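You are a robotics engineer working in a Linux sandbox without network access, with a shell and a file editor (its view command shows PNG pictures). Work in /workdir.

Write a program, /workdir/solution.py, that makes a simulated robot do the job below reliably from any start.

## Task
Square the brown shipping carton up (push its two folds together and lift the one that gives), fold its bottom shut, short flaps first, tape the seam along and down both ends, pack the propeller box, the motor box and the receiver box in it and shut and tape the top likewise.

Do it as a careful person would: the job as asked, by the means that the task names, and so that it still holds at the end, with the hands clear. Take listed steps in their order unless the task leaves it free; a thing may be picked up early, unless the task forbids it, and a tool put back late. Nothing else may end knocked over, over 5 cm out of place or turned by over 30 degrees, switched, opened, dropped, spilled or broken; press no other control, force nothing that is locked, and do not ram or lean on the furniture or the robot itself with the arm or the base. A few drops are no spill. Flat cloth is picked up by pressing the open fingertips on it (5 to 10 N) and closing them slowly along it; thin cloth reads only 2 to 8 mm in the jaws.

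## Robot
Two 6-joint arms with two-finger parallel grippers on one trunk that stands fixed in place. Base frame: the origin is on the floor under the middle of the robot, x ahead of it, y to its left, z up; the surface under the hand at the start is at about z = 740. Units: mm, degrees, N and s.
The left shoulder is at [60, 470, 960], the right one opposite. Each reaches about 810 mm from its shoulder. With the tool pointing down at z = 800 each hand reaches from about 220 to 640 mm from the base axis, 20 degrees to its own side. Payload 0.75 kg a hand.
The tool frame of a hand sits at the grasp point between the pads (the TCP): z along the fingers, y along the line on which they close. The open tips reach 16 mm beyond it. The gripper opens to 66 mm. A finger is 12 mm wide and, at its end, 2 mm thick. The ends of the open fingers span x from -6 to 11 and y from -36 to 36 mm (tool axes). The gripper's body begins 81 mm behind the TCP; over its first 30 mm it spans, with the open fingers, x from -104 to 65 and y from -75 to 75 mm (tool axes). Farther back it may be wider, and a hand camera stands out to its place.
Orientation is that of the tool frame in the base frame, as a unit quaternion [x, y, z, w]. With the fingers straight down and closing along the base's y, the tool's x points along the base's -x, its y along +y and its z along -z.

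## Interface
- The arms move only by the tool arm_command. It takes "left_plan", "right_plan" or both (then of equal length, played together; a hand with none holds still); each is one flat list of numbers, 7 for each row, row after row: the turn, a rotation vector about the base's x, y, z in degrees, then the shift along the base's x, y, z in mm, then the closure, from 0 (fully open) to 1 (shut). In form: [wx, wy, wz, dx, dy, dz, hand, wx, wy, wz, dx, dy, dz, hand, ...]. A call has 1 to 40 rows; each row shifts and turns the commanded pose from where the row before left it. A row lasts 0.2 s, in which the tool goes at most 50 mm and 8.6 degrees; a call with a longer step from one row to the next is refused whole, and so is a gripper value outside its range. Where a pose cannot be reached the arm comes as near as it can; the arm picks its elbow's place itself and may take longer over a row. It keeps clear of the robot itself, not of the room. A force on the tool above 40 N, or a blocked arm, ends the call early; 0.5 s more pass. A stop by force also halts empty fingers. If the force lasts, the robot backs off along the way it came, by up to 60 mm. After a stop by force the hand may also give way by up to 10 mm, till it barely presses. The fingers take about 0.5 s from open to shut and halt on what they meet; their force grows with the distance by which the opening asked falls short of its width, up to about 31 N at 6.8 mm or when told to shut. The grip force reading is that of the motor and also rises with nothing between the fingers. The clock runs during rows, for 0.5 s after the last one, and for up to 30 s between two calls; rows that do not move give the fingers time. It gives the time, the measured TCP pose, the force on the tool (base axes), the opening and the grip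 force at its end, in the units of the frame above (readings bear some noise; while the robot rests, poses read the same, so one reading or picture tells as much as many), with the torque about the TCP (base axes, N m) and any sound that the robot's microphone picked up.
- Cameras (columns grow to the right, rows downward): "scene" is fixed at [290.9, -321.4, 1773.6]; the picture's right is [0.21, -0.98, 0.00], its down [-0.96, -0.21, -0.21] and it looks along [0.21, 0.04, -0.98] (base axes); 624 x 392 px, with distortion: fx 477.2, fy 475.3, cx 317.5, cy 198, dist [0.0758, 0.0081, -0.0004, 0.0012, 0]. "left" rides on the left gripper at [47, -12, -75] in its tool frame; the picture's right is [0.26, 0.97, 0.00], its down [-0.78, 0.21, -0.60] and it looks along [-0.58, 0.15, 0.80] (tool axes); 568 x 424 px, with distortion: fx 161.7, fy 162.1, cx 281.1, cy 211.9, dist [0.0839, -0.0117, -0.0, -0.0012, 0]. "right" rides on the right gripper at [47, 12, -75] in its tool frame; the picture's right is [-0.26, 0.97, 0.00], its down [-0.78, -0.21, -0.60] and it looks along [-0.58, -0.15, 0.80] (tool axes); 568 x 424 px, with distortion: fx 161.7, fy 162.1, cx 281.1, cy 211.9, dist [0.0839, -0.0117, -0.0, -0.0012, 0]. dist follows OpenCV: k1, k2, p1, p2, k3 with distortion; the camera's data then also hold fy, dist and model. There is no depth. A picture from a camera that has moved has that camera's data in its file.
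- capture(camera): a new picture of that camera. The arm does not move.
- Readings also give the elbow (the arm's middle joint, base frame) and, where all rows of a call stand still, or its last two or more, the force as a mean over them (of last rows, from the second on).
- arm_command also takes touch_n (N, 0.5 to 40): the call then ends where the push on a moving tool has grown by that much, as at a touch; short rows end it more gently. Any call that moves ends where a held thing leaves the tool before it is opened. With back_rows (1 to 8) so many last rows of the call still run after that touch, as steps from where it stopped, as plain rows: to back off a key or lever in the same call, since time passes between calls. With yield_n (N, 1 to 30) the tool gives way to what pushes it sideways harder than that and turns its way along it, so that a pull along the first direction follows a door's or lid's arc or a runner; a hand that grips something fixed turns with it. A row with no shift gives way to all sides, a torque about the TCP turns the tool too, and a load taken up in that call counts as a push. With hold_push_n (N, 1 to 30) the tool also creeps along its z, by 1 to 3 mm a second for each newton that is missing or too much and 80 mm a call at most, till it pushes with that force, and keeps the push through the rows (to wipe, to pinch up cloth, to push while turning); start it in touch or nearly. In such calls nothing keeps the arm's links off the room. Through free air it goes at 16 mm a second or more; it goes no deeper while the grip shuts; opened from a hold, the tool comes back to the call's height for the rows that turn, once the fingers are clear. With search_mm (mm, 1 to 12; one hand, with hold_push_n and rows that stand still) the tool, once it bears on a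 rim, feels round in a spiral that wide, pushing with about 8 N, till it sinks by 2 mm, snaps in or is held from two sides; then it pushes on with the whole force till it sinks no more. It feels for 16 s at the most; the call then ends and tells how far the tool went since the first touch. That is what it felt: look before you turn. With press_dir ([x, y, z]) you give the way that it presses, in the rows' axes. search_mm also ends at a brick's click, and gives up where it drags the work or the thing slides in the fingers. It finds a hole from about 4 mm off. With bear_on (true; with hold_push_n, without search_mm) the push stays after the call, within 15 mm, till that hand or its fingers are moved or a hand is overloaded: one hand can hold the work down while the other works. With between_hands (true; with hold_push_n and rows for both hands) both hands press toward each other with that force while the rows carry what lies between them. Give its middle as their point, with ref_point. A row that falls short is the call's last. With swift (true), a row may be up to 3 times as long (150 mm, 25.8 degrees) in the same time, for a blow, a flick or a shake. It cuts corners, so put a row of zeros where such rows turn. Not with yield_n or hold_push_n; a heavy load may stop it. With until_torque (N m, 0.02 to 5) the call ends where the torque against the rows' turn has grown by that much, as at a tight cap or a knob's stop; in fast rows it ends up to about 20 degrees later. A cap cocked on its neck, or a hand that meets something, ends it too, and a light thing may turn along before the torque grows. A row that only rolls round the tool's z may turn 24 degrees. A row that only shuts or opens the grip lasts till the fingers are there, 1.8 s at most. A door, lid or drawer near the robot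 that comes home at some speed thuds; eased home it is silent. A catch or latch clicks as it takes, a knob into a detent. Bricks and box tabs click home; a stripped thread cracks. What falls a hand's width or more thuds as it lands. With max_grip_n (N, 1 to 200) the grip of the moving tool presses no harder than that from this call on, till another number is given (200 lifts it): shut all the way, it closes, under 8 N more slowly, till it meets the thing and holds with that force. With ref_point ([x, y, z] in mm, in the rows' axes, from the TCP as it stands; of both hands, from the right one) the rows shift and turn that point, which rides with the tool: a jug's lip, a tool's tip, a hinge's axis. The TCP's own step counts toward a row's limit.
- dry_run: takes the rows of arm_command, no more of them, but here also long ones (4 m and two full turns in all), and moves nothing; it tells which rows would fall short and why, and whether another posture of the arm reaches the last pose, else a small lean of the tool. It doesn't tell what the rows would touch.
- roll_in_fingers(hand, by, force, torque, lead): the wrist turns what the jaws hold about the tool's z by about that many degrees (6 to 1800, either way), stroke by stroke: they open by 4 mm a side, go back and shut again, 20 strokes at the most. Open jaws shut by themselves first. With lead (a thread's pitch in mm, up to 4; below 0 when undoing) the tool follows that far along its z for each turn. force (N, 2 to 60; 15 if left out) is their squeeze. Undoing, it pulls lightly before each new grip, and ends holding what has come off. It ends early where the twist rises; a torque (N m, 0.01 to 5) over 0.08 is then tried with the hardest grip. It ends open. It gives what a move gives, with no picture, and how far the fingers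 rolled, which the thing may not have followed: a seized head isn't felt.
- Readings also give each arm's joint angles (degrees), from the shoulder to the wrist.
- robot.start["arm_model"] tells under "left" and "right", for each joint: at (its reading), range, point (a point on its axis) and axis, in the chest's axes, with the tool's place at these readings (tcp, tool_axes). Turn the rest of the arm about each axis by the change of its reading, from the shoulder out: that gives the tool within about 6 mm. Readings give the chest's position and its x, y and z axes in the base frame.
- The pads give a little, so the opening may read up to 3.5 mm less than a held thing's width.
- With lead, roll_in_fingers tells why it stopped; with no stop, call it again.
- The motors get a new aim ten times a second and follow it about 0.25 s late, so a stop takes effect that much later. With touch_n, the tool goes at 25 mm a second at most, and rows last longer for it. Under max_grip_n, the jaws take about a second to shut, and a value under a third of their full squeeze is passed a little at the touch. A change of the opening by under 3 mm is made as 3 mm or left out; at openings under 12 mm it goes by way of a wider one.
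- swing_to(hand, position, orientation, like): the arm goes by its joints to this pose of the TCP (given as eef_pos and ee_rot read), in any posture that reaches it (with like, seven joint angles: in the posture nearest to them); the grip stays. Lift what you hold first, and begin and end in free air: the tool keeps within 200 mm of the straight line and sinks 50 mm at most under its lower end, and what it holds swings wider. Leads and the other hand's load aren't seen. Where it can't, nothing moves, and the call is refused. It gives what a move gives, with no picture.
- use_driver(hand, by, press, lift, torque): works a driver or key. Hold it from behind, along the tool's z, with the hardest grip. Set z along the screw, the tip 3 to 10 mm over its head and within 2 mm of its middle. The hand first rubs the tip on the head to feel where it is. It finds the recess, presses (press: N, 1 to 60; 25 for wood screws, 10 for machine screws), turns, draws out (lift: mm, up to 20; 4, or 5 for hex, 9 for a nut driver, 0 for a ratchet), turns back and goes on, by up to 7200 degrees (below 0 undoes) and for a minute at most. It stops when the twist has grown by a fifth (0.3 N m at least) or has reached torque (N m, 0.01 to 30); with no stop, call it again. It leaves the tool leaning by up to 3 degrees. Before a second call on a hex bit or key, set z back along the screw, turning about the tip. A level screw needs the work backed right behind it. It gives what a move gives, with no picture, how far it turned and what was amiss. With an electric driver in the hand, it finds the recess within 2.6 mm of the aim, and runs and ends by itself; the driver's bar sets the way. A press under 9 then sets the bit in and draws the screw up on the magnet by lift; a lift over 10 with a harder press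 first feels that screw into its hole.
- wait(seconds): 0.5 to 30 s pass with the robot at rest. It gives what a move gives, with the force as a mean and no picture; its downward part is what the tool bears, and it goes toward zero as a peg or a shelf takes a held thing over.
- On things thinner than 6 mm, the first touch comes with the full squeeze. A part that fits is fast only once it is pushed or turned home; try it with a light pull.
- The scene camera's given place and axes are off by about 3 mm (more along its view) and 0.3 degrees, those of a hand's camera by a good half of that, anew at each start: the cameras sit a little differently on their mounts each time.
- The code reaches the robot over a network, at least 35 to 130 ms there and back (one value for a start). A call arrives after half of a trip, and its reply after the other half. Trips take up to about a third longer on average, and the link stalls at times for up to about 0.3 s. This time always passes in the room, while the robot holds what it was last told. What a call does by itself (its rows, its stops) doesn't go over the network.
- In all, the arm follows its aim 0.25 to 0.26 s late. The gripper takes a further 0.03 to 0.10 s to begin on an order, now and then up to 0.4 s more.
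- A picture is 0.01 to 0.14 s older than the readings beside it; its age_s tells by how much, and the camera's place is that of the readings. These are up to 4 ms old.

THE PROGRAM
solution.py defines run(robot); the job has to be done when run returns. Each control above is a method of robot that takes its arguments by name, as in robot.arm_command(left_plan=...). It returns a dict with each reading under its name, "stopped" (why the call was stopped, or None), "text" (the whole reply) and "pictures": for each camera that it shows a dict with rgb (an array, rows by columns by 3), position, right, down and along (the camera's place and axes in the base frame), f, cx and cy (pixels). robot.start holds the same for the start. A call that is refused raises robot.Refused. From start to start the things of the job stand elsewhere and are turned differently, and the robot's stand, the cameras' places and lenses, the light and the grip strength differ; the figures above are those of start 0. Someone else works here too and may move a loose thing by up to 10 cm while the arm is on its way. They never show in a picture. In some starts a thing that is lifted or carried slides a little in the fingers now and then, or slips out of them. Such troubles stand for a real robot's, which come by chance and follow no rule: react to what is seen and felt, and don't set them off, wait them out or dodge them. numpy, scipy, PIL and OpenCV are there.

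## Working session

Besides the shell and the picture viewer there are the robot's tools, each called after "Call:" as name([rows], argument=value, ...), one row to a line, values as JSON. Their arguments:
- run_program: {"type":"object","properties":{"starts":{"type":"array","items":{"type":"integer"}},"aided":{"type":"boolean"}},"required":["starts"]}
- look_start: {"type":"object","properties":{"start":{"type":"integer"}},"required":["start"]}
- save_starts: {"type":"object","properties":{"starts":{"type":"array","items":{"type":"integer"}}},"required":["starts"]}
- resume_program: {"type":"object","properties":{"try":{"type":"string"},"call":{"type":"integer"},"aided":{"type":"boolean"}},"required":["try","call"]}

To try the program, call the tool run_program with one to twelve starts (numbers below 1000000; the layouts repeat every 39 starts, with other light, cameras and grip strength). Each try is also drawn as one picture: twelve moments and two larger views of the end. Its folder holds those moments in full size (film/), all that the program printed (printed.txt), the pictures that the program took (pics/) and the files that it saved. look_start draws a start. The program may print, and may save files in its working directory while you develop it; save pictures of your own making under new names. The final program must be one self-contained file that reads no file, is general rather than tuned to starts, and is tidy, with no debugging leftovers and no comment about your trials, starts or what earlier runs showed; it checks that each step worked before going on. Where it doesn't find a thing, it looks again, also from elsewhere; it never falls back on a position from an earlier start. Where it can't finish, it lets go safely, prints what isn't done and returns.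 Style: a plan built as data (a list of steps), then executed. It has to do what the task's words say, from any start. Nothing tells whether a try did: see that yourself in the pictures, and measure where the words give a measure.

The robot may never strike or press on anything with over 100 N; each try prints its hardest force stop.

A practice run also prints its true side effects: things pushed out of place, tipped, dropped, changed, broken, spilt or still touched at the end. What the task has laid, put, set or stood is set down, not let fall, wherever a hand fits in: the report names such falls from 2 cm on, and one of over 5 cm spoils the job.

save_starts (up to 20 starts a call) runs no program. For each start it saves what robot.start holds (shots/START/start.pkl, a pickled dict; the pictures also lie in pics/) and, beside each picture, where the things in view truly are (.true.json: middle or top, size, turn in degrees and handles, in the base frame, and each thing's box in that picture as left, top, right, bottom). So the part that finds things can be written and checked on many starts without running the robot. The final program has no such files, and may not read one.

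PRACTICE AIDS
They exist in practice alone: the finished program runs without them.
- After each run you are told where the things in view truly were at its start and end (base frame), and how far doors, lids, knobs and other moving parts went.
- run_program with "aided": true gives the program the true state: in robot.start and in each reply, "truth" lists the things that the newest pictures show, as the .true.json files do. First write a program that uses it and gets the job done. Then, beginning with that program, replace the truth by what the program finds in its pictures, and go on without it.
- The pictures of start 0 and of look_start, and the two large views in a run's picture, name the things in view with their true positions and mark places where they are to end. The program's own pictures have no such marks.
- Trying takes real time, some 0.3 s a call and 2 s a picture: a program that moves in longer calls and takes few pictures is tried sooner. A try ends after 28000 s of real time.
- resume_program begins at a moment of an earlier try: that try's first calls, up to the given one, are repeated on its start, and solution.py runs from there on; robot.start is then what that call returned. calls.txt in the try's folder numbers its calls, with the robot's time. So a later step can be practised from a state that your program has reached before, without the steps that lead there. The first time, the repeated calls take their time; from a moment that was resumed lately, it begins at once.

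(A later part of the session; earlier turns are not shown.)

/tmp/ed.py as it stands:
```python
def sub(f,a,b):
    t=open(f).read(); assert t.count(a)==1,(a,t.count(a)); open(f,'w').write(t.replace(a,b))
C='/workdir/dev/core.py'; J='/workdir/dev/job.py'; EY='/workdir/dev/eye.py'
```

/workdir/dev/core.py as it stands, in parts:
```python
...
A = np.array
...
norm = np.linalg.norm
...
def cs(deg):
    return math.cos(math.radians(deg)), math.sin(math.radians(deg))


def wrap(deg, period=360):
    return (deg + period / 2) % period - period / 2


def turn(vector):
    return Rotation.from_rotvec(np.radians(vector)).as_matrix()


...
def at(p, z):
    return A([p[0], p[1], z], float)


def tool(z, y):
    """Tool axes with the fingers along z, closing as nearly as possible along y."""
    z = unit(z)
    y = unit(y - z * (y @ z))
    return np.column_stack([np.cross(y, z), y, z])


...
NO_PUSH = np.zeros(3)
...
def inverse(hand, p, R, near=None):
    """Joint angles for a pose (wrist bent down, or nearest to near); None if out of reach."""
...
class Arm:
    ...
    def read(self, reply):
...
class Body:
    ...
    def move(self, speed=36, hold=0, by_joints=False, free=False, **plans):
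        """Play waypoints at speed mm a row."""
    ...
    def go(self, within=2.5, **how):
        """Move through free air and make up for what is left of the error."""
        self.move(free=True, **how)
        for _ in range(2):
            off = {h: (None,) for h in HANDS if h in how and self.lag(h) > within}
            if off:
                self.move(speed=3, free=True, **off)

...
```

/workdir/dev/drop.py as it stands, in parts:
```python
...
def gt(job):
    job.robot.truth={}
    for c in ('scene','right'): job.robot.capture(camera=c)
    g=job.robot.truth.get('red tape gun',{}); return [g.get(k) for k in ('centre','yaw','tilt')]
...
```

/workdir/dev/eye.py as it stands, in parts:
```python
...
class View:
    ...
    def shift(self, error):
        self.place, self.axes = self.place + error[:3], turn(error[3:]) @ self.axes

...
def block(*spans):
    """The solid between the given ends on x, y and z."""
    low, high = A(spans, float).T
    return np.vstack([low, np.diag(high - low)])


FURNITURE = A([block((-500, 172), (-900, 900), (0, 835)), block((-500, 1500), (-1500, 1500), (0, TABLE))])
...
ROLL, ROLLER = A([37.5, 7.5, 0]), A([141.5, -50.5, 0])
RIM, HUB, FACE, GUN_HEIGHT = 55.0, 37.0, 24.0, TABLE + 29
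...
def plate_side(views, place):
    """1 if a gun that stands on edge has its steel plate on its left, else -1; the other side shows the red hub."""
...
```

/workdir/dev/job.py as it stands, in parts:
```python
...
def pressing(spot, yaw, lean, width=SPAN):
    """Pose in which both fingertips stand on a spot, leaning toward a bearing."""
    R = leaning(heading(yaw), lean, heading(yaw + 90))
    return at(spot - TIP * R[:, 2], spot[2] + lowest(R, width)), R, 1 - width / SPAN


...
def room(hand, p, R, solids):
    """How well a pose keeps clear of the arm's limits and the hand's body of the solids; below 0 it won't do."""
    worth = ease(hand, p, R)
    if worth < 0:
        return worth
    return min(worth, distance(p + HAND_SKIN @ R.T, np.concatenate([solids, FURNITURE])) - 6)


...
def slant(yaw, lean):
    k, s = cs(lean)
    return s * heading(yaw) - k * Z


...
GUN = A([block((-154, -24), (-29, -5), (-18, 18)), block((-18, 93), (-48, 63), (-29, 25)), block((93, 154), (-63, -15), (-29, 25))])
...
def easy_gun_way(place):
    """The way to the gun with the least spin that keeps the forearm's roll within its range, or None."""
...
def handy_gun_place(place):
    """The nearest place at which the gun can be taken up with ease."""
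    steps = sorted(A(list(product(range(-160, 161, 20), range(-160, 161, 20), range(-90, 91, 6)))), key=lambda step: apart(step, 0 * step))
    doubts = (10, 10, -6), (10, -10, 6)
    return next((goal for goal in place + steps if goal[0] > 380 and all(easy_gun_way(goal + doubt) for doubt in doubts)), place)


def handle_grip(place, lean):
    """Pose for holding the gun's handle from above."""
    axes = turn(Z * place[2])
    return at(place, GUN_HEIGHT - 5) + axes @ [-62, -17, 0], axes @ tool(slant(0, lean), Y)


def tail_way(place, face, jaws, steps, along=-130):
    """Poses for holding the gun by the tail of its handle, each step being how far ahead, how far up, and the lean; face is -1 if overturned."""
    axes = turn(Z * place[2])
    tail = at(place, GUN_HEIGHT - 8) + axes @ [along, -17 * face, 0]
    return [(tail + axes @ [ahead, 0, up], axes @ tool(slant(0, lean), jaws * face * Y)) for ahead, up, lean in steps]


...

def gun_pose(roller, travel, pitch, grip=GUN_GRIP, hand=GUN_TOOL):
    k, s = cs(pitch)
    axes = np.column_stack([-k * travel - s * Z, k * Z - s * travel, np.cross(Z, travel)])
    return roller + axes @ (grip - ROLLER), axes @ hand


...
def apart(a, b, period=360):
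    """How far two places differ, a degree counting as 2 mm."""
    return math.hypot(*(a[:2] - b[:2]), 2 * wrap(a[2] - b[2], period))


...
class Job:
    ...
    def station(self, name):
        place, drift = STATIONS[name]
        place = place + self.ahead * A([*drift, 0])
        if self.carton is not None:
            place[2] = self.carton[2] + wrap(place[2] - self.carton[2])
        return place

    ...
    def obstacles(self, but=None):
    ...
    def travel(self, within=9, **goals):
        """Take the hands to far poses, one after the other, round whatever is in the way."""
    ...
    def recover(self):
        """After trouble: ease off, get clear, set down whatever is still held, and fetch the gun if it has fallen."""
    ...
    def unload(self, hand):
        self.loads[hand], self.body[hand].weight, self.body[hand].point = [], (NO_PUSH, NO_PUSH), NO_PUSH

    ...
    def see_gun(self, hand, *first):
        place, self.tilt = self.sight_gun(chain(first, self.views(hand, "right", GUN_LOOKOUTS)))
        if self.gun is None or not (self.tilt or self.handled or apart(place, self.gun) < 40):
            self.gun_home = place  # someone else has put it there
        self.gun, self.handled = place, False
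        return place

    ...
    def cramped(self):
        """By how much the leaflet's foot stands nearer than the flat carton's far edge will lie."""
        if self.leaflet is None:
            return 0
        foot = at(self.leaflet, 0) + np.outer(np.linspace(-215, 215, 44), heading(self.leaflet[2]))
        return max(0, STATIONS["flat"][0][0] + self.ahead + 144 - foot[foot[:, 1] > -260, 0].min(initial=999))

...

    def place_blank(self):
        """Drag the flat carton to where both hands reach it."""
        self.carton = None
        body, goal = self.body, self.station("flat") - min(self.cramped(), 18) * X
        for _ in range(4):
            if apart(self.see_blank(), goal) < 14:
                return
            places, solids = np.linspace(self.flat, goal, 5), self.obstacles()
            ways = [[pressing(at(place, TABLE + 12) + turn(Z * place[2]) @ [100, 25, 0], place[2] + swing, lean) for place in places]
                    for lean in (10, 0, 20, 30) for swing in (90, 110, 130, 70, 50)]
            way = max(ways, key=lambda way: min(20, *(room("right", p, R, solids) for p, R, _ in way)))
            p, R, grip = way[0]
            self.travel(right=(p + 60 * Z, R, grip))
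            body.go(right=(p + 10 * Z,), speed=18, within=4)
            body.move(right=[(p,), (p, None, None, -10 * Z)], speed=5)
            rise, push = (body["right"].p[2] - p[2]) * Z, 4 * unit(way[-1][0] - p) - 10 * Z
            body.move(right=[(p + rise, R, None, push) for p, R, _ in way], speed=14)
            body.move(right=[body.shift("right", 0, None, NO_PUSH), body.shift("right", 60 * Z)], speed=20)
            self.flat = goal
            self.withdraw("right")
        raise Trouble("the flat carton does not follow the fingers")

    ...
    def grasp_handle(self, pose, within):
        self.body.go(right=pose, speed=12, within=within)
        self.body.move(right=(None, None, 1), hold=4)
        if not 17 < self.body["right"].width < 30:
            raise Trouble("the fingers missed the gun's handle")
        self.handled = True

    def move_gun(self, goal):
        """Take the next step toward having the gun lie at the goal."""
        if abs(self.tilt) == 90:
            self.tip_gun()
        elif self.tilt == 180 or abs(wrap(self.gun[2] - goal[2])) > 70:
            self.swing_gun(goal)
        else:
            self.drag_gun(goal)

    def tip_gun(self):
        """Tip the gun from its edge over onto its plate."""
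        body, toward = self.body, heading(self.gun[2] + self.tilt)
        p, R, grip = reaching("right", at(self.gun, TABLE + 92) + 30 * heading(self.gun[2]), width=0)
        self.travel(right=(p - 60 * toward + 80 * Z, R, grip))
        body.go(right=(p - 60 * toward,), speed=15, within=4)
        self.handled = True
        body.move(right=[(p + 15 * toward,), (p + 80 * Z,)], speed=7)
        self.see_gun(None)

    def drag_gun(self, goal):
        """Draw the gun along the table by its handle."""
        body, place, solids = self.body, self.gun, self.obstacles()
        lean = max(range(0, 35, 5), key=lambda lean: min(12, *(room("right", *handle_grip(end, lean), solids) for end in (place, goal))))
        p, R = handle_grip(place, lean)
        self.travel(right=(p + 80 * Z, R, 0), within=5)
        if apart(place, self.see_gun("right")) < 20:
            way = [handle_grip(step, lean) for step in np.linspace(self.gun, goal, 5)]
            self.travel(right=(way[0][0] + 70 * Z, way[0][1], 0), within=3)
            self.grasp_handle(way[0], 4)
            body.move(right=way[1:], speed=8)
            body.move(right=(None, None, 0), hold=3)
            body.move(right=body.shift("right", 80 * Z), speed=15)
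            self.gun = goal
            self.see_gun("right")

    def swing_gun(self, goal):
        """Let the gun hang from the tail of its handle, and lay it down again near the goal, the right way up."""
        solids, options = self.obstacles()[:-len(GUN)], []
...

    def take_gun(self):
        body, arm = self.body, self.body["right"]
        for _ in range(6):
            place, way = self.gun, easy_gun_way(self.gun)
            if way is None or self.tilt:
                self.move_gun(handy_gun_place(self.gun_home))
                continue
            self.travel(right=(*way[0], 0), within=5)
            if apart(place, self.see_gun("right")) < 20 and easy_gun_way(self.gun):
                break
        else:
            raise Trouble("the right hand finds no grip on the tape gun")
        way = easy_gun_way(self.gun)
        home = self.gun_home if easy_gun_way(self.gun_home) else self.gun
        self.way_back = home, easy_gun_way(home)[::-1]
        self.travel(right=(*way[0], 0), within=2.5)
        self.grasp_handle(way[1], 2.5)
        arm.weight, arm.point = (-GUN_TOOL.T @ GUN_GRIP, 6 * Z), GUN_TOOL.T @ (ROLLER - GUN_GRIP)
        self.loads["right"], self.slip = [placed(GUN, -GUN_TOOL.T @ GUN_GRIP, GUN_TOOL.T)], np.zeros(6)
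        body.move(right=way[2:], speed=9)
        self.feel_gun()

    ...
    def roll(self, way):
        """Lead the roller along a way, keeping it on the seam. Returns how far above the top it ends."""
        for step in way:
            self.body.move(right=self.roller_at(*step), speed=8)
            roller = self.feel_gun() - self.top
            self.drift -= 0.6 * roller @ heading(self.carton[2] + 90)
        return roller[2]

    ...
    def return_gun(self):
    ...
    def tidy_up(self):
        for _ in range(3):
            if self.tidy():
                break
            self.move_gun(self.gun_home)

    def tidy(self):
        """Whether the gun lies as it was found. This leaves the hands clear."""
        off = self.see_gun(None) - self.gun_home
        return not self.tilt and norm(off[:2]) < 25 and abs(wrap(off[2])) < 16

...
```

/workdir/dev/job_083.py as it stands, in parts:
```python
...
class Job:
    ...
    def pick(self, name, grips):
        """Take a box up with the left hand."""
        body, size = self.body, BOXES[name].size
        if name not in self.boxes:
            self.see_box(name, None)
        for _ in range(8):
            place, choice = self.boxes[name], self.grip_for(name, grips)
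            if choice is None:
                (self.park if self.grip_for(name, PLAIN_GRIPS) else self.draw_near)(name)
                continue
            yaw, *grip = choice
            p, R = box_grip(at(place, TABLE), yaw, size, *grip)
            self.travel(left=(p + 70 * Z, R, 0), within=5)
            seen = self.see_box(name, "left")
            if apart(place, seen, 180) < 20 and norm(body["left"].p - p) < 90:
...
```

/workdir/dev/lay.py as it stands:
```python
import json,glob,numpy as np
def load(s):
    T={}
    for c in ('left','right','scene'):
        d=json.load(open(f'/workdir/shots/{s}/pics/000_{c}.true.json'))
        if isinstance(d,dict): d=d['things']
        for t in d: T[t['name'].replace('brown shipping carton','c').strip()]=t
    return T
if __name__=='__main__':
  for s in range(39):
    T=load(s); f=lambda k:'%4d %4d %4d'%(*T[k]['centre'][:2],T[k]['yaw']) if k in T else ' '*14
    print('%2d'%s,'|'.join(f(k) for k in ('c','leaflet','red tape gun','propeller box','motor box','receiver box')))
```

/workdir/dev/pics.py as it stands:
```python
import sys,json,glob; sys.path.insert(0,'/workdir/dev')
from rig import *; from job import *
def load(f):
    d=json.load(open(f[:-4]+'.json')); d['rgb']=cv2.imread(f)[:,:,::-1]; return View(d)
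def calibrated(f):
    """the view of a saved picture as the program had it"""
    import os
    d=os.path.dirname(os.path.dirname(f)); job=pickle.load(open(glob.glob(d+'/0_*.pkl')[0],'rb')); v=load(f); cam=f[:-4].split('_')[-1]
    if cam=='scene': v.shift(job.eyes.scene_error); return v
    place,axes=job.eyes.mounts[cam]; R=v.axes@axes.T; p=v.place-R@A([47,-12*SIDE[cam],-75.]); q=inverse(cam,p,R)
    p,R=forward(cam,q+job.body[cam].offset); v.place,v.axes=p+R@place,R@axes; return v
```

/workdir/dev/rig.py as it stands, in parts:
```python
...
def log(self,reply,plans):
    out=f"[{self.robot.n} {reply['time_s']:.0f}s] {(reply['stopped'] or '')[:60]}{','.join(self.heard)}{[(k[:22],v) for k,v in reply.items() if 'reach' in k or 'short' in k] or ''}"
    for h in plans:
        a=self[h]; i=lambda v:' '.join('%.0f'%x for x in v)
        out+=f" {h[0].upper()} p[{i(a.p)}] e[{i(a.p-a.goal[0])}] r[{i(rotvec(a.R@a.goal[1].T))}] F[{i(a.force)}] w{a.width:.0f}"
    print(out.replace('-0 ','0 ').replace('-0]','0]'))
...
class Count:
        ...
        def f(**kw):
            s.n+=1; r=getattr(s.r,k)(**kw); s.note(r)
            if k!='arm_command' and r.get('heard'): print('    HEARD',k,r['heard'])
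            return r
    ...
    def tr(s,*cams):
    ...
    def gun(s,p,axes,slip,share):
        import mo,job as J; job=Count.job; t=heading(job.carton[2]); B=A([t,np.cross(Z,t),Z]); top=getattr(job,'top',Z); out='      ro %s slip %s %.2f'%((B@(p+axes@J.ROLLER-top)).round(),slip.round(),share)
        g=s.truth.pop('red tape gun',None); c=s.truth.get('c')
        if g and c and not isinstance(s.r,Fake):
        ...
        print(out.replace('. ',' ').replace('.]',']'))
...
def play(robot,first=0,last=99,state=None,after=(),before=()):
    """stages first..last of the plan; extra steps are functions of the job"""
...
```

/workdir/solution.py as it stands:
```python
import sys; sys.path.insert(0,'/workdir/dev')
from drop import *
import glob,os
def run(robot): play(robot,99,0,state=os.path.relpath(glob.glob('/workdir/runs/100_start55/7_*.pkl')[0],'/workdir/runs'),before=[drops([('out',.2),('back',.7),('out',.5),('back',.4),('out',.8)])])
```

```bash
cd /workdir; cat > /tmp/t1.py <<'EOF'
import sys; sys.path.insert(0,'/workdir/dev')
from pics import *
import eye,glob,shutil,os
d='/workdir/runs/104_start55'
if not glob.glob(d+'/0_*.pkl'): shutil.copy(glob.glob('/workdir/runs/100_start55/0_*.pkl')[0],d)
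fs=sorted(glob.glob(d+'/pics/*.png'))
names=[os.path.basename(f)[:-4] for f in fs]; print(names)
for grp in (['364_scene','366_right','368_right','370_right'],['376_scene','378_right','380_right','382_right'],['395_scene','397_right','399_right','401_right']):
    vs=[calibrated(d+'/pics/'+g+'.png') for g in grp]
    place,share=max(map(eye.find_gun_on_edge,vs),key=lambda f:f[1]); print(place,share,eye.plate_side(vs,place))
EOF
python3 /tmp/t1.py; rm runs/104_start55/0_*.pkl
```

```text
['345_right', '351_right', '359_scene', '360_right', '364_scene', '366_right', '368_right', '370_right', '376_scene', '378_right', '380_right', '382_right', '384_scene', '386_right', '388_right', '390_right', '395_scene', '397_right', '399_right', '401_right', '403_scene', '405_right', '407_right', '409_right', '414_scene', '416_right', '418_right', '420_right', '422_scene', '423_right', '424_scene', '426_right', '428_right', '430_right', '432_scene', '434_right', '436_right', '438_right', '445_scene', '447_right', '449_right', '451_right']
    side 0.43 0.0 1.0
    side -0.18 1.0 0.0
    side 0.27 0.0 0.84
    side -0.5 0.77 0.08
[ 448. -464.    8.] 0.8846188 -1
    side 0.38 0.0 1.0
    side -0.2 0.0 0.08
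    side 0.14 0.29 0.27
    side -0.44 0.0 0.0
[ 432. -368.   32.] 0.8921038 -1
    side 0.28 0.0 0.51
    side -0.18 0.0 0.0
    side -0.02 0.0 0.06
    side -0.36 0.0 0.0
[ 388. -284.   52.] 0.86232626 -1
```

Call:
resume_program(try="100_start55", call=299, aided=true)

```text
start 55: the program ran to its end; ended at 544 s after 25 calls; force stops 0; side effects: none; picture: runs/105_start55/film.png
truly, at the start (base frame, mm): propeller box middle [420.0, 71.0, 757.0], turned 91.0 degrees; brown shipping carton inside top [401.0, -143.0, 828.0], turned -95.0 degrees; motor box middle [560.0, 254.0, 760.0], turned 120.0 degrees; receiver box middle [617.0, 50.0, 755.0], turned 80.0 degrees; brown shipping carton left bottom flap middle [359.0, -104.0, 749.0], turned to 0.0 degrees (shut 90.0, open 0.0); brown shipping carton front bottom flap middle [352.0, -139.0, 742.0], turned to 0.0 degrees (shut 90.0, open 0.0); brown shipping carton left wall middle [448.0, -112.0, 749.0], turned to 2.0 degrees (shut 90.0, open 0.0); brown shipping carton back bottom flap middle [338.0, -308.0, 752.0], turned to 0.0 degrees (shut 90.0, open 0.0); brown shipping carton back wall middle [431.0, -316.0, 752.0], turned to 178.0 degrees (shut 90.0, open 0.0); brown shipping carton left top flap middle [538.0, -120.0, 749.0], turned to 0.0 degrees (shut 90.0, open 0.0); brown shipping carton front top flap middle [539.0, -155.0, 742.0], turned to 0.0 degrees (shut 90.0, open 0.0); brown shipping carton back top flap middle [525.0, -324.0, 752.0], turned to 0.0 degrees (shut 90.0, open 0.0)
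truly, at the end (base frame, mm): brown shipping carton middle [430.0, -25.0, 876.0], turned 159.0 degrees; propeller box middle [363.0, 285.0, 757.0], turned 179.0 degrees; brown shipping carton inside top [399.0, -106.0, 921.0], turned 159.0 degrees; motor box middle [491.0, 286.0, 760.0], turned 180.0 degrees; receiver box middle [424.0, 364.0, 755.0], turned 179.0 degrees; brown shipping carton back wall middle [363.0, -185.0, 876.0], turned to 92.1 degrees (shut 90.0, open 0.0); brown shipping carton back bottom flap middle [378.0, -144.0, 927.0], turned to 90.1 degrees (shut 90.0, open 0.0); brown shipping carton back top flap middle [363.0, -184.0, 783.0], turned to 0.4 degrees (shut 90.0, open 0.0); brown shipping carton right bottom flap middle [322.0, -78.0, 921.0], turned to 93.6 degrees (shut 90.0, open 0.0); brown shipping carton left bottom flap middle [470.0, -131.0, 922.0], turned to 91.4 degrees (shut 90.0, open 0.0); brown shipping carton right wall middle [282.0, -61.0, 876.0], turned to 87.9 degrees (shut 90.0, open 0.0); brown shipping carton front bottom flap middle [415.0, -65.0, 927.0], turned to 90.3 degrees (shut 90.0, open 0.0); brown shipping carton left wall middle [510.0, -148.0, 876.0], turned to 87.9 degrees (shut 90.0, open 0.0)
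truly, parts that move: brown shipping carton left bottom flap turns from 90 (shut) to 0 (open) degrees: 0 at the start, 0 to 91.4 on the way, 91.4 at the end; brown shipping carton front bottom flap turns from 90 (shut) to 0 (open) degrees: 0 at the start, 0 to 90.3 on the way, 90.3 at the end; brown shipping carton left wall turns from 90 (shut) to 0 (open) degrees: 2 at the start, 2 to 87.9 on the way, 87.9 at the end; brown shipping carton back bottom flap turns from 90 (shut) to 0 (open) degrees: 0 at the start, 0 to 90.1 on the way, 90.1 at the end; brown shipping carton back wall turns from 90 (shut) to 0 (open) degrees: 178 at the start, 92.1 to 178 on the way, 92.1 at the end; brown shipping carton left top flap turns from 90 (shut) to 0 (open) degrees: 0 at the start, -0.9 to 0 on the way, -0.9 at the end; brown shipping carton front top flap turns from 90 (shut) to 0 (open) degrees: 0 at the start, 0 to 0 on the way, 0 at the end; brown shipping carton back top flap turns from 90 (shut) to 0 (open) degrees: 0 at the start, 0 to 0.4 on the way, 0.4 at the end
```

```bash
cd /workdir; cut -c1-220 runs/105*/log.txt | tail -40
```

```text
[303 518s]  R p[481 -596 759] e[-4 0 -3] r[0 1 0] F[-5 2 4] w66
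[304 518s]  R p[484 -595 760] e[-1 1 -2] r[0 0 0] F[-2 1 -5] w66
[305 519s]  R p[485 -595 760] e[0 1 -2] r[0 0 0] F[1 0 -6] w66
[306 521s]  R p[486 -596 762] e[1 0 0] r[0 0 0] F[5 -2 -1] w22
[307 526s]  R p[543 -576 964] e[1 0 2] r[1 -1 0] F[4 -4 -9] w22
      ro [-470  296   62] slip [-3 -0 -4  0  1 -2] 0.58 true [-468  302   64] psi -105 cant 57
[309 528s]  R p[570 -504 1006] e[1 4 3] r[0 -1 0] F[-8 3 -5] w22
[310 529s]  R p[570 -507 1005] e[1 1 2] r[0 -1 0] F[-10 4 -4] w22
[311 531s] thud R p[573 -507 1010] e[4 1 7] r[1 -1 -1] F[-1 1 0] w22
[312 532s]  R p[573 -507 1010] e[4 1 7] r[1 -1 -1] F[-4 2 -1] w25
[313 534s]  R p[573 -507 1010] e[4 1 7] r[1 -1 -1] F[-3 2 0] w33
[314 535s]  R p[573 -508 1010] e[4 0 7] r[1 -1 -1] F[-5 2 -1] w0
@@ fell [[653.0, -607.0, 769.0], 94.0, 0]
[317 537s]  R p[574 -509 1008] e[1 -1 -2] r[0 0 0] F[-4 2 0] w22
[318 539s]  R p[555 -519 1070] e[-1 0 -3] r[0 0 0] F[2 0 -5] w22
[319 544s]  R p[238 -441 1054] e[-2 -1 4] r[0 0 0] F[4 0 3] w22
   gun 0 [ 660.9 -603.7   95.9] 0.99 [[653.0, -607.0, 769.0], 94.0, 0]
    swing [-99, -99] [ 527.6 -566.5   16.8]
@@ trouble the fallen tape gun is out of reach
@@ then [None, None, None] [ 527.6 -566.5   16.8]
   gun 0 [ 660.9 -603.7   95.9] 0.99 [None, None, None]
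   gun 0 [ 660.9 -603.7   95.9] 0.99 [None, None, None]
    swing [-99, -99] [ 527.6 -566.5   16.8]
CRASH Traceback (most recent call last):
  File "/workdir/dev/rig.py", line 102, in play
    for f in before: f(job)
                     ~^^^^^
  File "/workdir/dev/drop.py", line 29, in hook
    if not job.tidy(): job.tidy_up(); print('@@ again',gt(job))
                       ~~~~~~~~~~~^^
  File "/workdir/dev/job.py", line 1079, in tidy_up
    self.move_gun(self.gun_home)
    ~~~~~~~~~~~~~^^^^^^^^^^^^^^^
  File "/workdir/dev/job.py", line 936, in move_gun
    self.swing_gun(goal)
    ~~~~~~~~~~~~~~^^^^^^
  File "/workdir/dev/job.py", line 981, in swing_gun
    raise Trouble("the fallen tape gun is out of reach")
core.Trouble: the fallen tape gun is out of reach
```

```bash
cd /workdir; cat runs/102_start209/solution.py; cut -c1-200 runs/102_start209/log.txt | tail; ls runs/102_start209; tail -3 runs/102_start209/calls.txt | cut -c1-150; cat runs/101_start209/printed.txt | tail -20; cat > /tmp/t2.py <<'EOF'
import sys; sys.path.insert(0,'/workdir/dev')
from rig import *; from job import *
import lay
for s in range(39):
    g=lay.load(s)['red tape gun']; pl=A([*g['centre'][:2],g['yaw']]); 
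    print(s,pl,'' if easy_gun_way(pl) else 'DRAG %s'%handy_gun_place(pl),end=' | ')
EOF
python3 /tmp/t2.py
```

```text
def run(robot):
    r = robot.capture(camera="scene")
    print([t for t in r["truth"] if "gun" in t["name"]])
    print(r["right_eef_pos"], r["left_eef_pos"])
calls.txt
film
film.png
pics
printed.txt
solution.py
243 415.4 s arm_command
244 420.2 s arm_command
245 420.3 s capture
Done: find the things
Done: make room
set the boxes aside: the fingers missed the propeller box
Done: set the boxes aside
Done: open the flat carton
Done: square the carton up
Done: fold the bottom's short flaps
shut and tape the bottom: stopped in row 39 (right hand): the held thing left the tool; the commanded pose is now the measured one
Done: shut and tape the bottom
Done: turn the carton over
Done: spread the top's long flaps
Done: pack the receiver box
Done: pack the propeller box
Done: pack the motor box
Done: fold the top's short flaps
shut and tape the top: the tape gun is not in sight
shut and tape the top: the tape gun is not in sight
shut and tape the top: the tape gun is not in sight
shut and tape the top: the tape gun is not in sight
Not done: shut and tape the top; put the tape gun back and clear the handscut: runs/102_start209/log.txt: No such file or directory
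Traceback (most recent call last):
  File "/tmp/t2.py", line 5, in <module>
    g=lay.load(s)['red tape gun']; pl=A([*g['centre'][:2],g['yaw']]);
      ~~~~~~~~~~~^^^^^^^^^^^^^^^^
KeyError: 'red tape gun'
```

```bash
cd /workdir; cat runs/102_start209/printed.txt; cat dev/lay.py; cat > /tmp/t2.py <<'EOF'
import sys; sys.path.insert(0,'/workdir/dev')
from rig import *; from job import *
import re,glob
seen={}
for f in sorted(glob.glob('/workdir/runs/0[89]*/log.txt')+glob.glob('/workdir/runs/100*/log.txt')):
    s=int(f.split('start')[1].split('/')[0]); m=re.search(r'   gun .*?\[\[([-\d.]+), ([-\d.]+), [\d.]+\], ([-\d.]+)',open(f).read())
    if m: seen[s%39]=A([float(x) for x in m.groups()])
for s,pl in sorted(seen.items()): print(s,pl,'' if easy_gun_way(pl) else 'DRAG %s'%handy_gun_place(pl),end=' | ')
EOF
python3 /tmp/t2.py
```

```text
[{'name': 'red tape gun', 'centre': [514.0, -599.0, 767.0], 'size': [307.0, 125.0, 58.0], 'yaw': 123.0, 'tilt': 176, 'foot_top_z': [727.0, 808.0], 'handles': [[549.0, -687.0, 761.0]]}]
Traceback (most recent call last):
  File "solution.py", line 4, in run
    print(r["right_eef_pos"], r["left_eef_pos"])
          ~^^^^^^^^^^^^^^^^^
KeyError: 'right_eef_pos'
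import json,glob,numpy as np
def load(s):
    T={}
    for c in ('left','right','scene'):
        d=json.load(open(f'/workdir/shots/{s}/pics/000_{c}.true.json'))
        if isinstance(d,dict): d=d['things']
        for t in d: T[t['name'].replace('brown shipping carton','c').strip()]=t
    return T
if __name__=='__main__':
  for s in range(39):
    T=load(s); f=lambda k:'%4d %4d %4d'%(*T[k]['centre'][:2],T[k]['yaw']) if k in T else ' '*14
    print('%2d'%s,'|'.join(f(k) for k in ('c','leaflet','red tape gun','propeller box','motor box','receiver box')))
0 [ 533. -710.   19.]  | 1 [ 469. -577.  -13.]  | 2 [ 454. -590.   11.]  | 3 [ 454. -546.   10.]  | 4 [ 567. -528.  -14.]  | 5 [ 430. -654.   -4.]  | 6 [ 501. -554.   27.]  | 7 [ 450. -526.  -12.]  | 8 [ 442. -481.   -2.]  | 9 [ 404. -546.   10.]  | 10 [ 404. -546.   10.]  | 11 [ 404. -596.   10.]  | 12 [ 448. -584.   -2.]  | 13 [ 454. -596.   10.]  | 14 [ 354. -646.   10.]  | 15 [ 501. -615.  -14.]  | 16 [ 520. -571.   15.]  | 17 [ 536. -522.   21.]  | 18 [ 530. -598.   25.]  | 19 [ 523. -631.   18.]  | 20 [ 485. -478.  -15.] DRAG [ 485. -478.   -3.] | 21 [ 442. -565.    8.]  | 22 [ 475. -531.  -15.]  | 23 [ 454. -596.   10.]  | 24 [ 453. -585.   15.]  | 25 [ 499. -507.   -9.]  | 26 [ 454. -521.    1.]  | 27 [ 562. -558.    5.]  | 28 [ 407. -582.   13.]  | 29 [ 454. -596.   10.]  | 30 [ 457. -666.   13.]  | 31 [ 443. -466.   22.]  | 32 [ 509. -604.    6.]  | 33 [ 480. -498.   23.]  | 34 [ 557. -583.   34.]  | 35 [ 434. -561.    4.]  | 36 [ 636. -565.   -2.]  | 37 [ 506. -584.    2.]  | 38 [ 467. -739.    6.]  | 
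```

```bash
cd /workdir; cp dev/job.py dev/job_105.py; cat > /tmp/e2.py <<'EOF'
exec(open('/tmp/ed.py').read())
t=open(J).read()
def cut(a,b,new):
    global t
    i=t.index(a); j=t.index(b,i); t=t[:i]+new+t[j:]
cut('def handle_grip(place, lean):','def gun_pose(','''def tail_way(place, face, steps):
    """Poses for holding the gun by the tail of its handle; a step is how far ahead, how far up, and the lean. face is -1 if overturned."""
    axes = turn(Z * place[2])
    tail = at(place, GUN_HEIGHT - 8) + axes @ [-130, -17 * face, 0]
    return [(tail + axes @ [ahead, 0, up], axes @ tool(slant(0, lean), face * Y)) for ahead, up, lean in steps]


# An overturned gun is hoisted till it hangs; then it is swung ahead, its head set on the table, and its tail drawn back and down.
HOIST_AT, LAY_AT = A([480, -560, 90.0]), A([490, -560, 10.0])
HOIST = [(0, 80, 0), (0, 0, 0), (20, 160, 0), (100, 325, 0)]
LAY_DOWN = [(110, 325, 0), (190, 300, 50), (185, 275, 50), (120, 246, 48), (72, 205, 42), (32, 150, 35), (6, 84, 28), (0, 7, 20), (-20, 90, 20)]
HANGING = A([block((-130, 130), (-85, 85), (20, 300))])


''')
cut('''            p, R, grip = way[0]
            self.travel(right=(p + 60 * Z, R, grip))''','''            self.flat = goal''','''            self.drag(ways, self.obstacles())
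''')
t=t.replace('''            places, solids = np.linspace(self.flat, goal, 5), self.obstacles()
''','''            places = np.linspace(self.flat, goal, 5)
''').replace('''            way = max(ways, key=lambda way: min(20, *(room("right", p, R, solids) for p, R, _ in way)))
''','')
t=t.replace('''    def place_blank(self):''','''    def drag(self, ways, solids):
        """Press the right hand's fingertips on a thing, and lead it along the roomiest of these ways."""
        body, way = self.body, max(ways, key=lambda way: min(20, *(room("right", p, R, solids) for p, R, _ in way)))
        p, R, grip = way[0]
        self.travel(right=(p + 60 * Z, R, grip))
        body.go(right=(p + 10 * Z,), speed=18, within=4)
        body.move(right=[(p,), (p, None, None, -10 * Z)], speed=5)
        rise, course = (body["right"].p[2] - p[2]) * Z, way[-1][0] - p
        push = 4 * course / max(norm(course), 40) - 10 * Z
        body.move(right=[(p + rise, R, None, push) for p, R, _ in way], speed=14)
        body.move(right=[body.shift("right", 0, None, NO_PUSH), body.shift("right", 60 * Z)], speed=20)

    def place_blank(self):''').replace('''        body, goal = self.body, self.station("flat") - min(self.cramped(), 18) * X''','''        goal = self.station("flat") - min(self.cramped(), 18) * X''')
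cut('''        if abs(self.tilt) == 90:
            self.tip_gun()''','''    def tip_gun(self):''','''        self.handled = True
        if abs(self.tilt) == 90:
            self.tip_gun()
        elif self.tilt and apart(self.gun, HOIST_AT) < 60:
            self.swing_gun()
        else:
            self.drag_gun(HOIST_AT if self.tilt else goal)
        self.see_gun("right")

''')
t=t.replace('''        self.handled = True
        body.move(right=[(p + 15 * toward,), (p + 80 * Z,)], speed=7)
        self.see_gun(None)
''','''        body.move(right=[(p + 15 * toward,), (p + 80 * Z, R, 0)], speed=7)
''')
cut('''    def drag_gun(self, goal):''','''    def take_gun(self):''','''    def drag_gun(self, goal):
        """Draw the gun along the table by its roll. It is turned much only once it is near the goal."""
        start, end = (at(place, GUN_HEIGHT + FACE) + turn(Z * place[2]) @ (ROLL * [1, cs(self.tilt)[0], 0]) for place in (self.gun, goal))
        swing = np.clip(wrap(goal[2] - self.gun[2]), *A([-1, 1]) * (90 if norm(end - start) < 60 else 25))
        self.drag([[pressing(start + t * (end - start), yaw + t * swing, lean) for t in np.linspace(0, 1, 7)]
                   for lean in (10, 0, 20, 30, 40, 50) for yaw in sorted(range(-90, 91, 15), key=abs)], self.obstacles()[:-len(GUN)])

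    def swing_gun(self):
        """Let the overturned gun hang from the tail of its handle, and lay it down the right way up."""
        way, self.way_back = tail_way(self.gun, -1, HOIST), (LAY_AT, tail_way(LAY_AT, 1, LAY_DOWN))
        self.travel(right=(*way[0], 0), within=3)
        self.grasp_handle(way[1], 4)
        self.loads["right"], self.body["right"].weight = [HANGING], (NO_PUSH, 5 * Z)
        self.body.move(right=way[2:], speed=9)
        self.robot.tr()  #D
        self.return_gun()

''')
t=t.replace('''        for _ in range(3):
            if self.tidy():''','''        for _ in range(8):
            if self.tidy():''').replace('''        for _ in range(6):
            place, way = self.gun, easy_gun_way''','''        for _ in range(9):
            place, way = self.gun, easy_gun_way''')
open(J,'w').write(t)
EOF
python3 /tmp/e2.py; cat > /tmp/t3.py <<'EOF'
import sys; sys.path.insert(0,'/workdir/dev')
from rig import *; from job import *
for nm,way in (('hoist',tail_way(HOIST_AT,-1,HOIST)),('lay',tail_way(LAY_AT,1,LAY_DOWN)),('hoist up',tail_way(A([520,-569,16.]),1,HOIST)),('lay over',tail_way(A([480,-560,-20.]),-1,LAY_DOWN))):
    print(nm)
    for p,R in way: q=inverse('right',p,R); print('  ',p.round(),None if q is None else q.round(),round(room('right',p,R,FURNITURE)))
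EOF
python3 /tmp/t3.py
```

```text
hoist
   [ 463. -690.  841.] [-29.  30.  91.   0.  60.  61.] 40
   [ 463. -690.  761.] [-29.  38.  93.   0.  49.  61.] 32
   [ 463. -670.  921.] [-26.  22.  87.   0.  71.  64.] 47
   [ 463. -590. 1086.] [-17.  13.  68.   0.  99.  73.] 27
lay
   [ 473. -580. 1086.] [-15.  14.  66.   0. 100. -25.] 26
   [ 552. -566. 1061.] [-20.   2. 101.  39.  37. -53.] 29
   [ 547. -567. 1036.] [-20.   3. 105.  43.  34. -59.] 26
   [ 483. -578. 1007.] [-26.  -5. 119.  50.  35. -71.] 27
   [ 436. -587.  966.] [-30.  -7. 127.  48.  35. -74.] 27
   [ 396. -594.  911.] [-33.  -5. 134.  46.  32. -79.] 24
   [ 371. -598.  845.] [-33.   3. 138.  49.  25. -86.] 17
   [ 365. -599.  768.] [-31.  18. 137.  53.  16. -91.] 8
   [ 345. -603.  851.] [-34.  -0. 138.  28.  31. -66.] 23
hoist up
   [ 400. -621.  841.] [-24.  16. 113.   0.  50. -40.] 42
   [ 400. -621.  761.] [-24.  27. 116.   0.  37. -40.] 29
   [ 419. -616.  921.] [-22.  11. 104.   0.  66. -38.] 58
   [ 496. -594. 1086.] [-16.  20.  57.   0. 103. -32.] 17
lay over
   [ 467. -537. 1086.] [  -9.   11.   71.    0.   98. -169.] 6
   [ 542. -565. 1061.] [  -7.   -2.  106.  -21.   28. -153.] 20
   [ 537. -563. 1036.] [  -7.   -1.  110.  -25.   24. -148.] 16
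   [ 476. -541. 1007.] [  -4.  -10.  125.  -33.   22. -138.] 14
   [ 431. -524.  966.] [  -2.  -14.  134.  -33.   22. -136.] 14
   [ 394. -511.  911.] [  -0.  -12.  142.  -34.   20. -131.] 12
   [ 369. -502.  845.] [   0.   -3.  147.  -44.   14. -119.] 6
   [ 364. -500.  768.] [ -1.  14. 145. -73.   7. -90.] -1
   [ 345. -493.  851.] [   0.   -7.  146.  -17.   23. -145.] 15
```

```bash
cd /workdir; cat >> dev/drop.py <<'EOF'
def mend(job):
    print('@@ fell',gt(job))
    for _ in range(3):
        try: job.recover(); break
        except Trouble as e: print('@@ trouble',e)
    print('@@ then',gt(job),job.gun_home)
def flips(places):
    def hook(job):
        job.tilt,job.way_back=0,None; body=job.body
        for place in places:
            print('@@@@ flip',place); place=A(place,float)
            job.see_gun(None); way=J.tail_way(job.gun,1,J.HOIST); job.travel(right=(*way[0],0),within=3); job.grasp_handle(way[1],4)
            job.loads['right'],body['right'].weight=[J.HANGING],(NO_PUSH,5*Z); body.move(right=way[2:],speed=9); job.robot.tr()
            lay=J.tail_way(place,-1,J.LAY_DOWN); job.travel(right=lay[0])
            for w in lay[1:-1]: body.move(right=w,speed=9); print('@@  ',gt(job))
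            job.unload('right'); job.gun=place; body.move(right=(None,None,.2),hold=3); body.move(right=lay[-1],speed=15)
            mend(job)
    return hook
EOF
cat > solution.py <<'EOF'
import sys; sys.path.insert(0,'/workdir/dev')
from drop import *
import glob,os
def run(robot): play(robot,99,0,state=os.path.relpath(glob.glob('/workdir/runs/100_start55/7_*.pkl')[0],'/workdir/runs'),before=[flips([(450,-580,170),(480,-580,120)])])
EOF
cat > /tmp/t3.py <<'EOF'
import sys; sys.path.insert(0,'/workdir/dev')
from rig import *; from job import *
for pl in ((450,-580,170),(480,-580,120)):
    for p,R in tail_way(A(pl,float),-1,LAY_DOWN): q=inverse('right',p,R); print('  ',p.round(),None if q is None else q.round(),round(room('right',p,R,FURNITURE)))
EOF
python3 /tmp/t3.py
```

```text
   [ 467. -600. 1086.] [-18.  14.  66.   0. 100.  -8.] 26
   [ 388. -586. 1061.] [-17.  30.  61.  -8. 139. -10.] -13
   [ 393. -587. 1036.] [-17.  31.  63.  -7. 135.  -9.] -9
   [ 457. -598. 1007.] [-16.  49.  35.  -7. 143. -10.] -17
   [ 504. -607.  966.] None -99
   [ 544. -614.  911.] None -99
   [ 569. -618.  845.] None -99
   [ 575. -619.  768.] [-15.  75.  19.  -2. 105.  -6.] -21
   [ 595. -623.  851.] None -99
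   [ 475. -606. 1086.] [-18.  16.  63.   0. 101.  42.] 23
   [ 435. -537. 1061.] [-24.  28.  63.  35. 127.  48.] -1
   [ 438. -541. 1036.] [-24.  29.  66.  33. 124.  45.] 2
   [ 470. -597. 1007.] [-28.  43.  47.  31. 129.  43.] -3
   [ 494. -639.  966.] [-30.  54.  31.  26. 130.  41.] -9
   [ 514. -673.  911.] None -99
   [ 527. -696.  845.] [-31.  67.  24.  14. 114.  32.] -16
   [ 530. -701.  768.] [-30.  63.  43.  10.  91.  29.] 3
   [ 540. -718.  851.] [-31.  68.  19.  10. 111.  31.] -21
```

```bash
cd /workdir; sed -i 's/flips(\[(450,-580,170),(480,-580,120)\])/flips([(480,-600,60),(470,-560,-50),(440,-600,80)])/' solution.py; sed -i 's/((450,-580,170),(480,-580,120))/((480,-600,60),(470,-560,-50),(440,-600,80))/' /tmp/t3.py; python3 /tmp/t3.py
```

```text
   [ 455. -609. 1086.] [-19.  12.  69.   0.  99. 101.] 27
   [ 495. -540. 1061.] [-29.  11.  89.  51.  83.  83.] 43
   [ 493. -544. 1036.] [-30.  12.  93.  51.  81.  79.] 45
   [ 460. -600. 1007.] [-38.  14.  94.  48.  84.  71.] 42
   [ 436. -642.  966.] [-43.  17.  95.  41.  82.  66.] 44
   [ 416. -676.  911.] [-46.  21.  97.  35.  75.  61.] 49
   [ 403. -699.  845.] [-46.  27. 100.  30.  65.  58.] 43
   [ 400. -704.  768.] [-44.  34. 102.  25.  51.  59.] 36
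   [ 390. -721.  851.] [-46.  25.  99.  22.  63.  63.] 45
   [ 470. -534. 1086.] [  -9.   12.   70.    0.   98. -139.] 28
   [ 522. -595. 1061.] [  -1.    2.  101.  -48.   50. -108.] 42
   [ 518. -591. 1036.] [  -1.    3.  105.  -52.   48. -103.] 40
   [ 477. -541. 1007.] [  8.  -2. 116. -54.  51. -92.] 43
   [ 446. -505.  966.] [ 13.  -3. 122. -50.  51. -88.] 43
   [ 420. -474.  911.] [ 16.   0. 128. -46.  47. -83.] 39
   [ 403. -454.  845.] [ 17.   8. 131. -45.  38. -78.] 30
   [ 399. -449.  768.] [ 14.  21. 131. -44.  26. -76.] 18
   [ 387. -434.  851.] [ 17.   5. 130. -29.  40. -91.] 32
   [ 420. -617. 1086.] [-22.   6.  78.   0.  96.  78.] 30
   [ 434. -538. 1061.] [-32.  11.  89.  46. 100.  68.] 26
   [ 433. -543. 1036.] [-33.  12.  92.  45.  97.  64.] 29
   [ 422. -607. 1007.] [-40.  18.  88.  41. 100.  57.] 26
   [ 413. -654.  966.] [-44.  23.  86.  34.  96.  52.] 30
   [ 406. -694.  911.] [-46.  28.  86.  28.  89.  48.] 37
   [ 402. -719.  845.] [-46.  34.  88.  23.  77.  45.] 36
   [ 401. -725.  768.] [-44.  39.  92.  19.  61.  45.] 31
   [ 397. -745.  851.] [-46.  32.  87.  17.  74.  47.] 38
```

Call:
resume_program(try="100_start55", call=299, aided=true)

```text
start 55: the program ran to its end; ended at 812 s after 181 calls; force stops 0; side effects: spares gun on the floor; picture: runs/106_start55/film.png
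truly, at the start (base frame, mm): propeller box middle [420.0, 71.0, 757.0], turned 91.0 degrees; brown shipping carton inside top [401.0, -143.0, 828.0], turned -95.0 degrees; motor box middle [560.0, 254.0, 760.0], turned 120.0 degrees; receiver box middle [617.0, 50.0, 755.0], turned 80.0 degrees; brown shipping carton left bottom flap middle [359.0, -104.0, 749.0], turned to 0.0 degrees (shut 90.0, open 0.0); brown shipping carton front bottom flap middle [352.0, -139.0, 742.0], turned to 0.0 degrees (shut 90.0, open 0.0); brown shipping carton left wall middle [448.0, -112.0, 749.0], turned to 2.0 degrees (shut 90.0, open 0.0); brown shipping carton back bottom flap middle [338.0, -308.0, 752.0], turned to 0.0 degrees (shut 90.0, open 0.0); brown shipping carton back wall middle [431.0, -316.0, 752.0], turned to 178.0 degrees (shut 90.0, open 0.0); brown shipping carton left top flap middle [538.0, -120.0, 749.0], turned to 0.0 degrees (shut 90.0, open 0.0); brown shipping carton front top flap middle [539.0, -155.0, 742.0], turned to 0.0 degrees (shut 90.0, open 0.0); brown shipping carton back top flap middle [525.0, -324.0, 752.0], turned to 0.0 degrees (shut 90.0, open 0.0)
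truly, at the end (base frame, mm): brown shipping carton middle [430.0, -25.0, 876.0], turned 159.0 degrees; propeller box middle [363.0, 285.0, 757.0], turned 179.0 degrees; brown shipping carton inside top [399.0, -106.0, 921.0], turned 159.0 degrees; motor box middle [491.0, 286.0, 760.0], turned 180.0 degrees; receiver box middle [424.0, 364.0, 755.0], turned 179.0 degrees
truly, parts that move: brown shipping carton left bottom flap turns from 90 (shut) to 0 (open) degrees: 0 at the start, 0 to 91.4 on the way, 91.4 at the end; brown shipping carton front bottom flap turns from 90 (shut) to 0 (open) degrees: 0 at the start, 0 to 90.3 on the way, 90.3 at the end; brown shipping carton left wall turns from 90 (shut) to 0 (open) degrees: 2 at the start, 2 to 87.9 on the way, 87.9 at the end; brown shipping carton back bottom flap turns from 90 (shut) to 0 (open) degrees: 0 at the start, 0 to 90.1 on the way, 90.1 at the end; brown shipping carton back wall turns from 90 (shut) to 0 (open) degrees: 178 at the start, 92.1 to 178 on the way, 92.1 at the end; brown shipping carton left top flap turns from 90 (shut) to 0 (open) degrees: 0 at the start, -0.9 to 0 on the way, -0.9 at the end; brown shipping carton front top flap turns from 90 (shut) to 0 (open) degrees: 0 at the start, 0 to 1.2 on the way, 1.2 at the end; brown shipping carton back top flap turns from 90 (shut) to 0 (open) degrees: 0 at the start, 0 to 0.4 on the way, 0.4 at the end
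```

```bash
cd /workdir; grep -vE "gun (0|180) " runs/106*/log.txt | cut -c1-160 | head -90
```

```text
@@@@ flip (480, -600, 60)
[301 511s]  R p[407 -616 837] e[0 2 -4] r[0 0 0] F[-6 2 1] w66
[302 512s]  R p[407 -617 838] e[0 1 -3] r[0 0 0] F[3 -1 -6] w66
[303 514s]  R p[405 -617 760] e[-2 0 -1] r[0 0 0] F[2 0 4] w66
[304 516s]  R p[406 -618 760] e[-1 -1 -1] r[0 0 0] F[-6 3 0] w22
[305 524s]  R p[503 -590 1086] e[0 -1 0] r[0 0 0] F[-14 4 -11] w21
    truth [430.0, -25.0, 876.0] 159.0 90 
    roller [ 524. -474.  833.] [-245.9  307.8  -98. ] psi 110 cant 3 tcp [-136.  -28.   11.] slip [-20. -41.  30.]
[307 529s]  R p[457 -609 1083] e[2 -1 -3] r[0 0 0] F[14 -6 2] w21
[308 532s]  R p[495 -540 1063] e[0 -1 2] r[0 0 0] F[1 -1 0] w21
@@   [[515.0, -524.0, 927.0], 63.0, 109]
[311 534s]  R p[493 -544 1037] e[0 0 1] r[0 0 0] F[1 0 0] w21
@@   [[510.0, -532.0, 900.0], 63.0, 107]
[314 536s]  R p[461 -600 1013] e[0 0 6] r[1 0 -1] F[-1 1 2] w22
@@   [[487.0, -566.0, 882.0], 64.0, 117]
[317 538s]  R p[437 -642 971] e[1 -1 5] r[0 0 -1] F[1 -2 3] w22
@@   [[485.0, -579.0, 861.0], 60.0, 136]
[320 540s]  R p[417 -677 915] e[1 -1 4] r[0 0 0] F[0 0 2] w21
@@   [[476.0, -594.0, 829.0], 60.0, 152]
[323 543s]  R p[404 -700 849] e[0 -1 4] r[0 0 -1] F[0 -1 3] w21
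@@   [[468.0, -603.0, 792.0], 60.0, 167]
[326 545s]  R p[404 -708 784] e[4 -4 16] r[-1 -1 0] F[-5 1 24] w22
@@   [[471.0, -606.0, 767.0], 61.0, 176]
[329 547s]  R p[399 -704 767] e[-1 0 -1] r[0 0 0] F[0 0 3] w53
[330 548s]  R p[389 -722 851] e[-1 -1 0] r[0 0 0] F[0 0 -5] w53
@@ fell [[471.0, -606.0, 767.0], 61.0, 176]
[333 550s]  R p[389 -723 852] e[-1 0 1] r[0 0 0] F[-4 3 0] w66
[334 552s]  R p[385 -731 925] e[0 -1 0] r[0 0 0] F[1 1 -6] w66
[335 557s]  R p[238 -442 1055] e[-2 -2 5] r[0 -1 0] F[3 1 3] w66
[337 561s]  R p[504 -582 869] e[-1 -1 -1] r[0 0 0] F[-7 3 2] w66
[338 562s]  R p[502 -579 819] e[-2 2 -1] r[0 0 0] F[2 0 4] w66
[339 564s]  R p[507 -578 815] e[2 3 5] r[0 -1 0] F[1 1 23] w66
[340 566s]  R p[486 -521 816] e[1 2 1] r[0 0 0] F[9 -5 10] w66
[341 567s]  R p[484 -523 873] e[-1 1 -2] r[0 0 0] F[0 0 -5] w66
[343 571s]  R p[241 -440 1055] e[1 0 5] r[0 0 0] F[5 0 3] w66
[345 576s]  R p[449 -683 838] e[-1 1 -3] r[0 0 0] F[-7 4 1] w66
[346 577s]  R p[449 -683 838] e[0 0 -3] r[0 0 0] F[3 -2 -3] w66
[347 579s]  R p[447 -682 761] e[-2 1 0] r[0 0 0] F[1 0 3] w66
[348 580s]  R p[450 -683 761] e[0 1 0] r[0 0 0] F[-10 5 2] w22
[349 589s]  R p[463 -583 1086] e[3 1 0] r[0 0 0] F[-6 2 -10] w22
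    truth [430.0, -25.0, 876.0] 159.0 90 
    roller [ 487. -438.  843.] [-198.1  286.8  -87.7] psi 112 cant -15 tcp [-140.  -14.  -16.] slip [112. -17. -10.]
[351 593s]  R p[476 -578 1090] e[3 2 4] r[0 0 0] F[-6 2 -7] w22
[353 606s]  R p[369 -605 780] e[4 -5 12] r[-1 -1 -1] F[-10 3 22] w22
[354 608s]  R p[362 -601 770] e[-3 -1 2] r[0 1 0] F[0 0 2] w53
[355 609s]  R p[345 -604 855] e[0 -1 4] r[0 0 0] F[0 0 -5] w53
[358 612s]  R p[238 -441 1052] e[-2 -1 2] r[0 -1 0] F[0 0 -5] w53
[360 615s]  R p[520 -547 867] e[-3 2 -4] r[0 0 0] F[-8 1 0] w66
[361 616s]  R p[522 -547 819] e[-2 1 -2] r[0 0 0] F[2 -2 3] w66
[362 618s]  R p[523 -548 812] e[0 1 1] r[0 0 0] F[-2 1 18] w66
[363 620s]  R p[558 -549 811] e[-1 0 0] r[0 0 0] F[-12 1 16] w66
[364 622s]  R p[558 -549 865] e[0 0 -7] r[0 1 0] F[0 0 -6] w66
[366 625s]  R p[240 -441 1054] e[0 -1 4] r[0 -1 0] F[3 0 3] w66
@@ then [[521.0, -572.0, 769.0], 15.0, 0] [ 527.6 -566.5   16.8]
@@@@ flip (470, -560, -50)
[371 628s]  R p[407 -617 839] e[-1 2 -2] r[0 0 0] F[-7 3 1] w66
[372 630s]  R p[407 -617 759] e[-1 2 -2] r[0 0 0] F[2 -1 3] w66
[373 632s]  R p[410 -619 760] e[2 1 -1] r[0 0 0] F[-1 0 -1] w22
[374 640s]  R p[507 -591 1083] e[3 1 -3] r[0 0 0] F[-13 4 -11] w22
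    truth [430.0, -25.0, 876.0] 159.0 90 
    roller [ 546. -475.  836.] [-266.7  301.2  -95.3] psi 111 cant 4 tcp [-133.  -27.   12.] slip [-28. -42.  34.]
[376 644s]  R p[476 -533 1083] e[6 1 -3] r[0 0 0] F[14 -3 1] w22
[377 648s]  R p[521 -593 1061] e[0 2 0] r[0 0 1] F[10 -1 -2] w21
@@   [[522.0, -632.0, 929.0], -49.0, 110]
[380 649s]  R p[516 -589 1038] e[-2 2 2] r[0 0 1] F[2 0 0] w21
@@   [[516.0, -626.0, 904.0], -47.0, 109]
[383 651s]  R p[475 -541 1017] e[-2 1 10] r[0 -1 0] F[7 0 1] w22
@@   [[483.0, -583.0, 886.0], -46.0, 113]
[386 654s]  R p[444 -505 974] e[-2 0 8] r[0 -1 0] F[6 1 0] w22
@@   [[477.0, -578.0, 863.0], -48.0, 134]
[389 656s]  R p[418 -473 917] e[-2 1 6] r[0 -1 0] F[1 0 3] w21
@@   [[467.0, -565.0, 831.0], -49.0, 151]
[392 658s]  R p[400 -453 850] e[-3 1 5] r[1 -1 0] F[1 0 2] w21
@@   [[460.0, -556.0, 793.0], -49.0, 167]
[395 661s]  R p[404 -447 784] e[5 2 16] r[0 -2 1] F[-12 -1 27] w22
@@   [[463.0, -557.0, 767.0], -50.0, 176]
[398 662s]  R p[394 -449 770] e[-5 1 2] r[1 0 0] F[0 -1 2] w53
[399 664s]  R p[383 -434 853] e[-4 0 2] r[0 0 0] F[1 -1 -6] w53
@@ fell [[464.0, -556.0, 767.0], -50.0, 176]
[402 666s]  R p[377 -434 856] e[-6 0 2] r[0 0 0] F[7 1 -4] w66
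[403 668s]  R p[372 -428 930] e[-5 0 3] r[0 0 0] F[1 -1 -6] w66
[404 673s]  R p[235 -442 1051] e[-5 -2 1] r[0 0 0] F[2 2 1] w66
[406 677s]  R p[482 -592 868] e[-5 -2 -2] r[0 0 0] F[-7 2 1] w66
[407 678s]  R p[484 -590 820] e[-2 1 -1] r[0 0 0] F[2 -1 4] w66
[408 680s]  R p[487 -588 814] e[0 2 3] r[0 0 0] F[0 0 22] w66
[409 682s]  R p[482 -520 814] e[-3 4 0] r[0 1 0] F[2 -3 8] w66
[410 683s]  R p[486 -522 871] e[1 2 -2] r[0 0 0] F[1 1 -6] w66
[412 687s]  R p[240 -441 1056] e[0 -1 6] r[0 -1 0] F[4 1 3] w66
[415 692s]  R p[476 -517 865] e[-5 6 -6] r[0 1 0] F[-7 0 2] w66
[416 693s]  R p[482 -520 872] e[1 2 1] r[0 0 0] F[-6 1 1] w66
```

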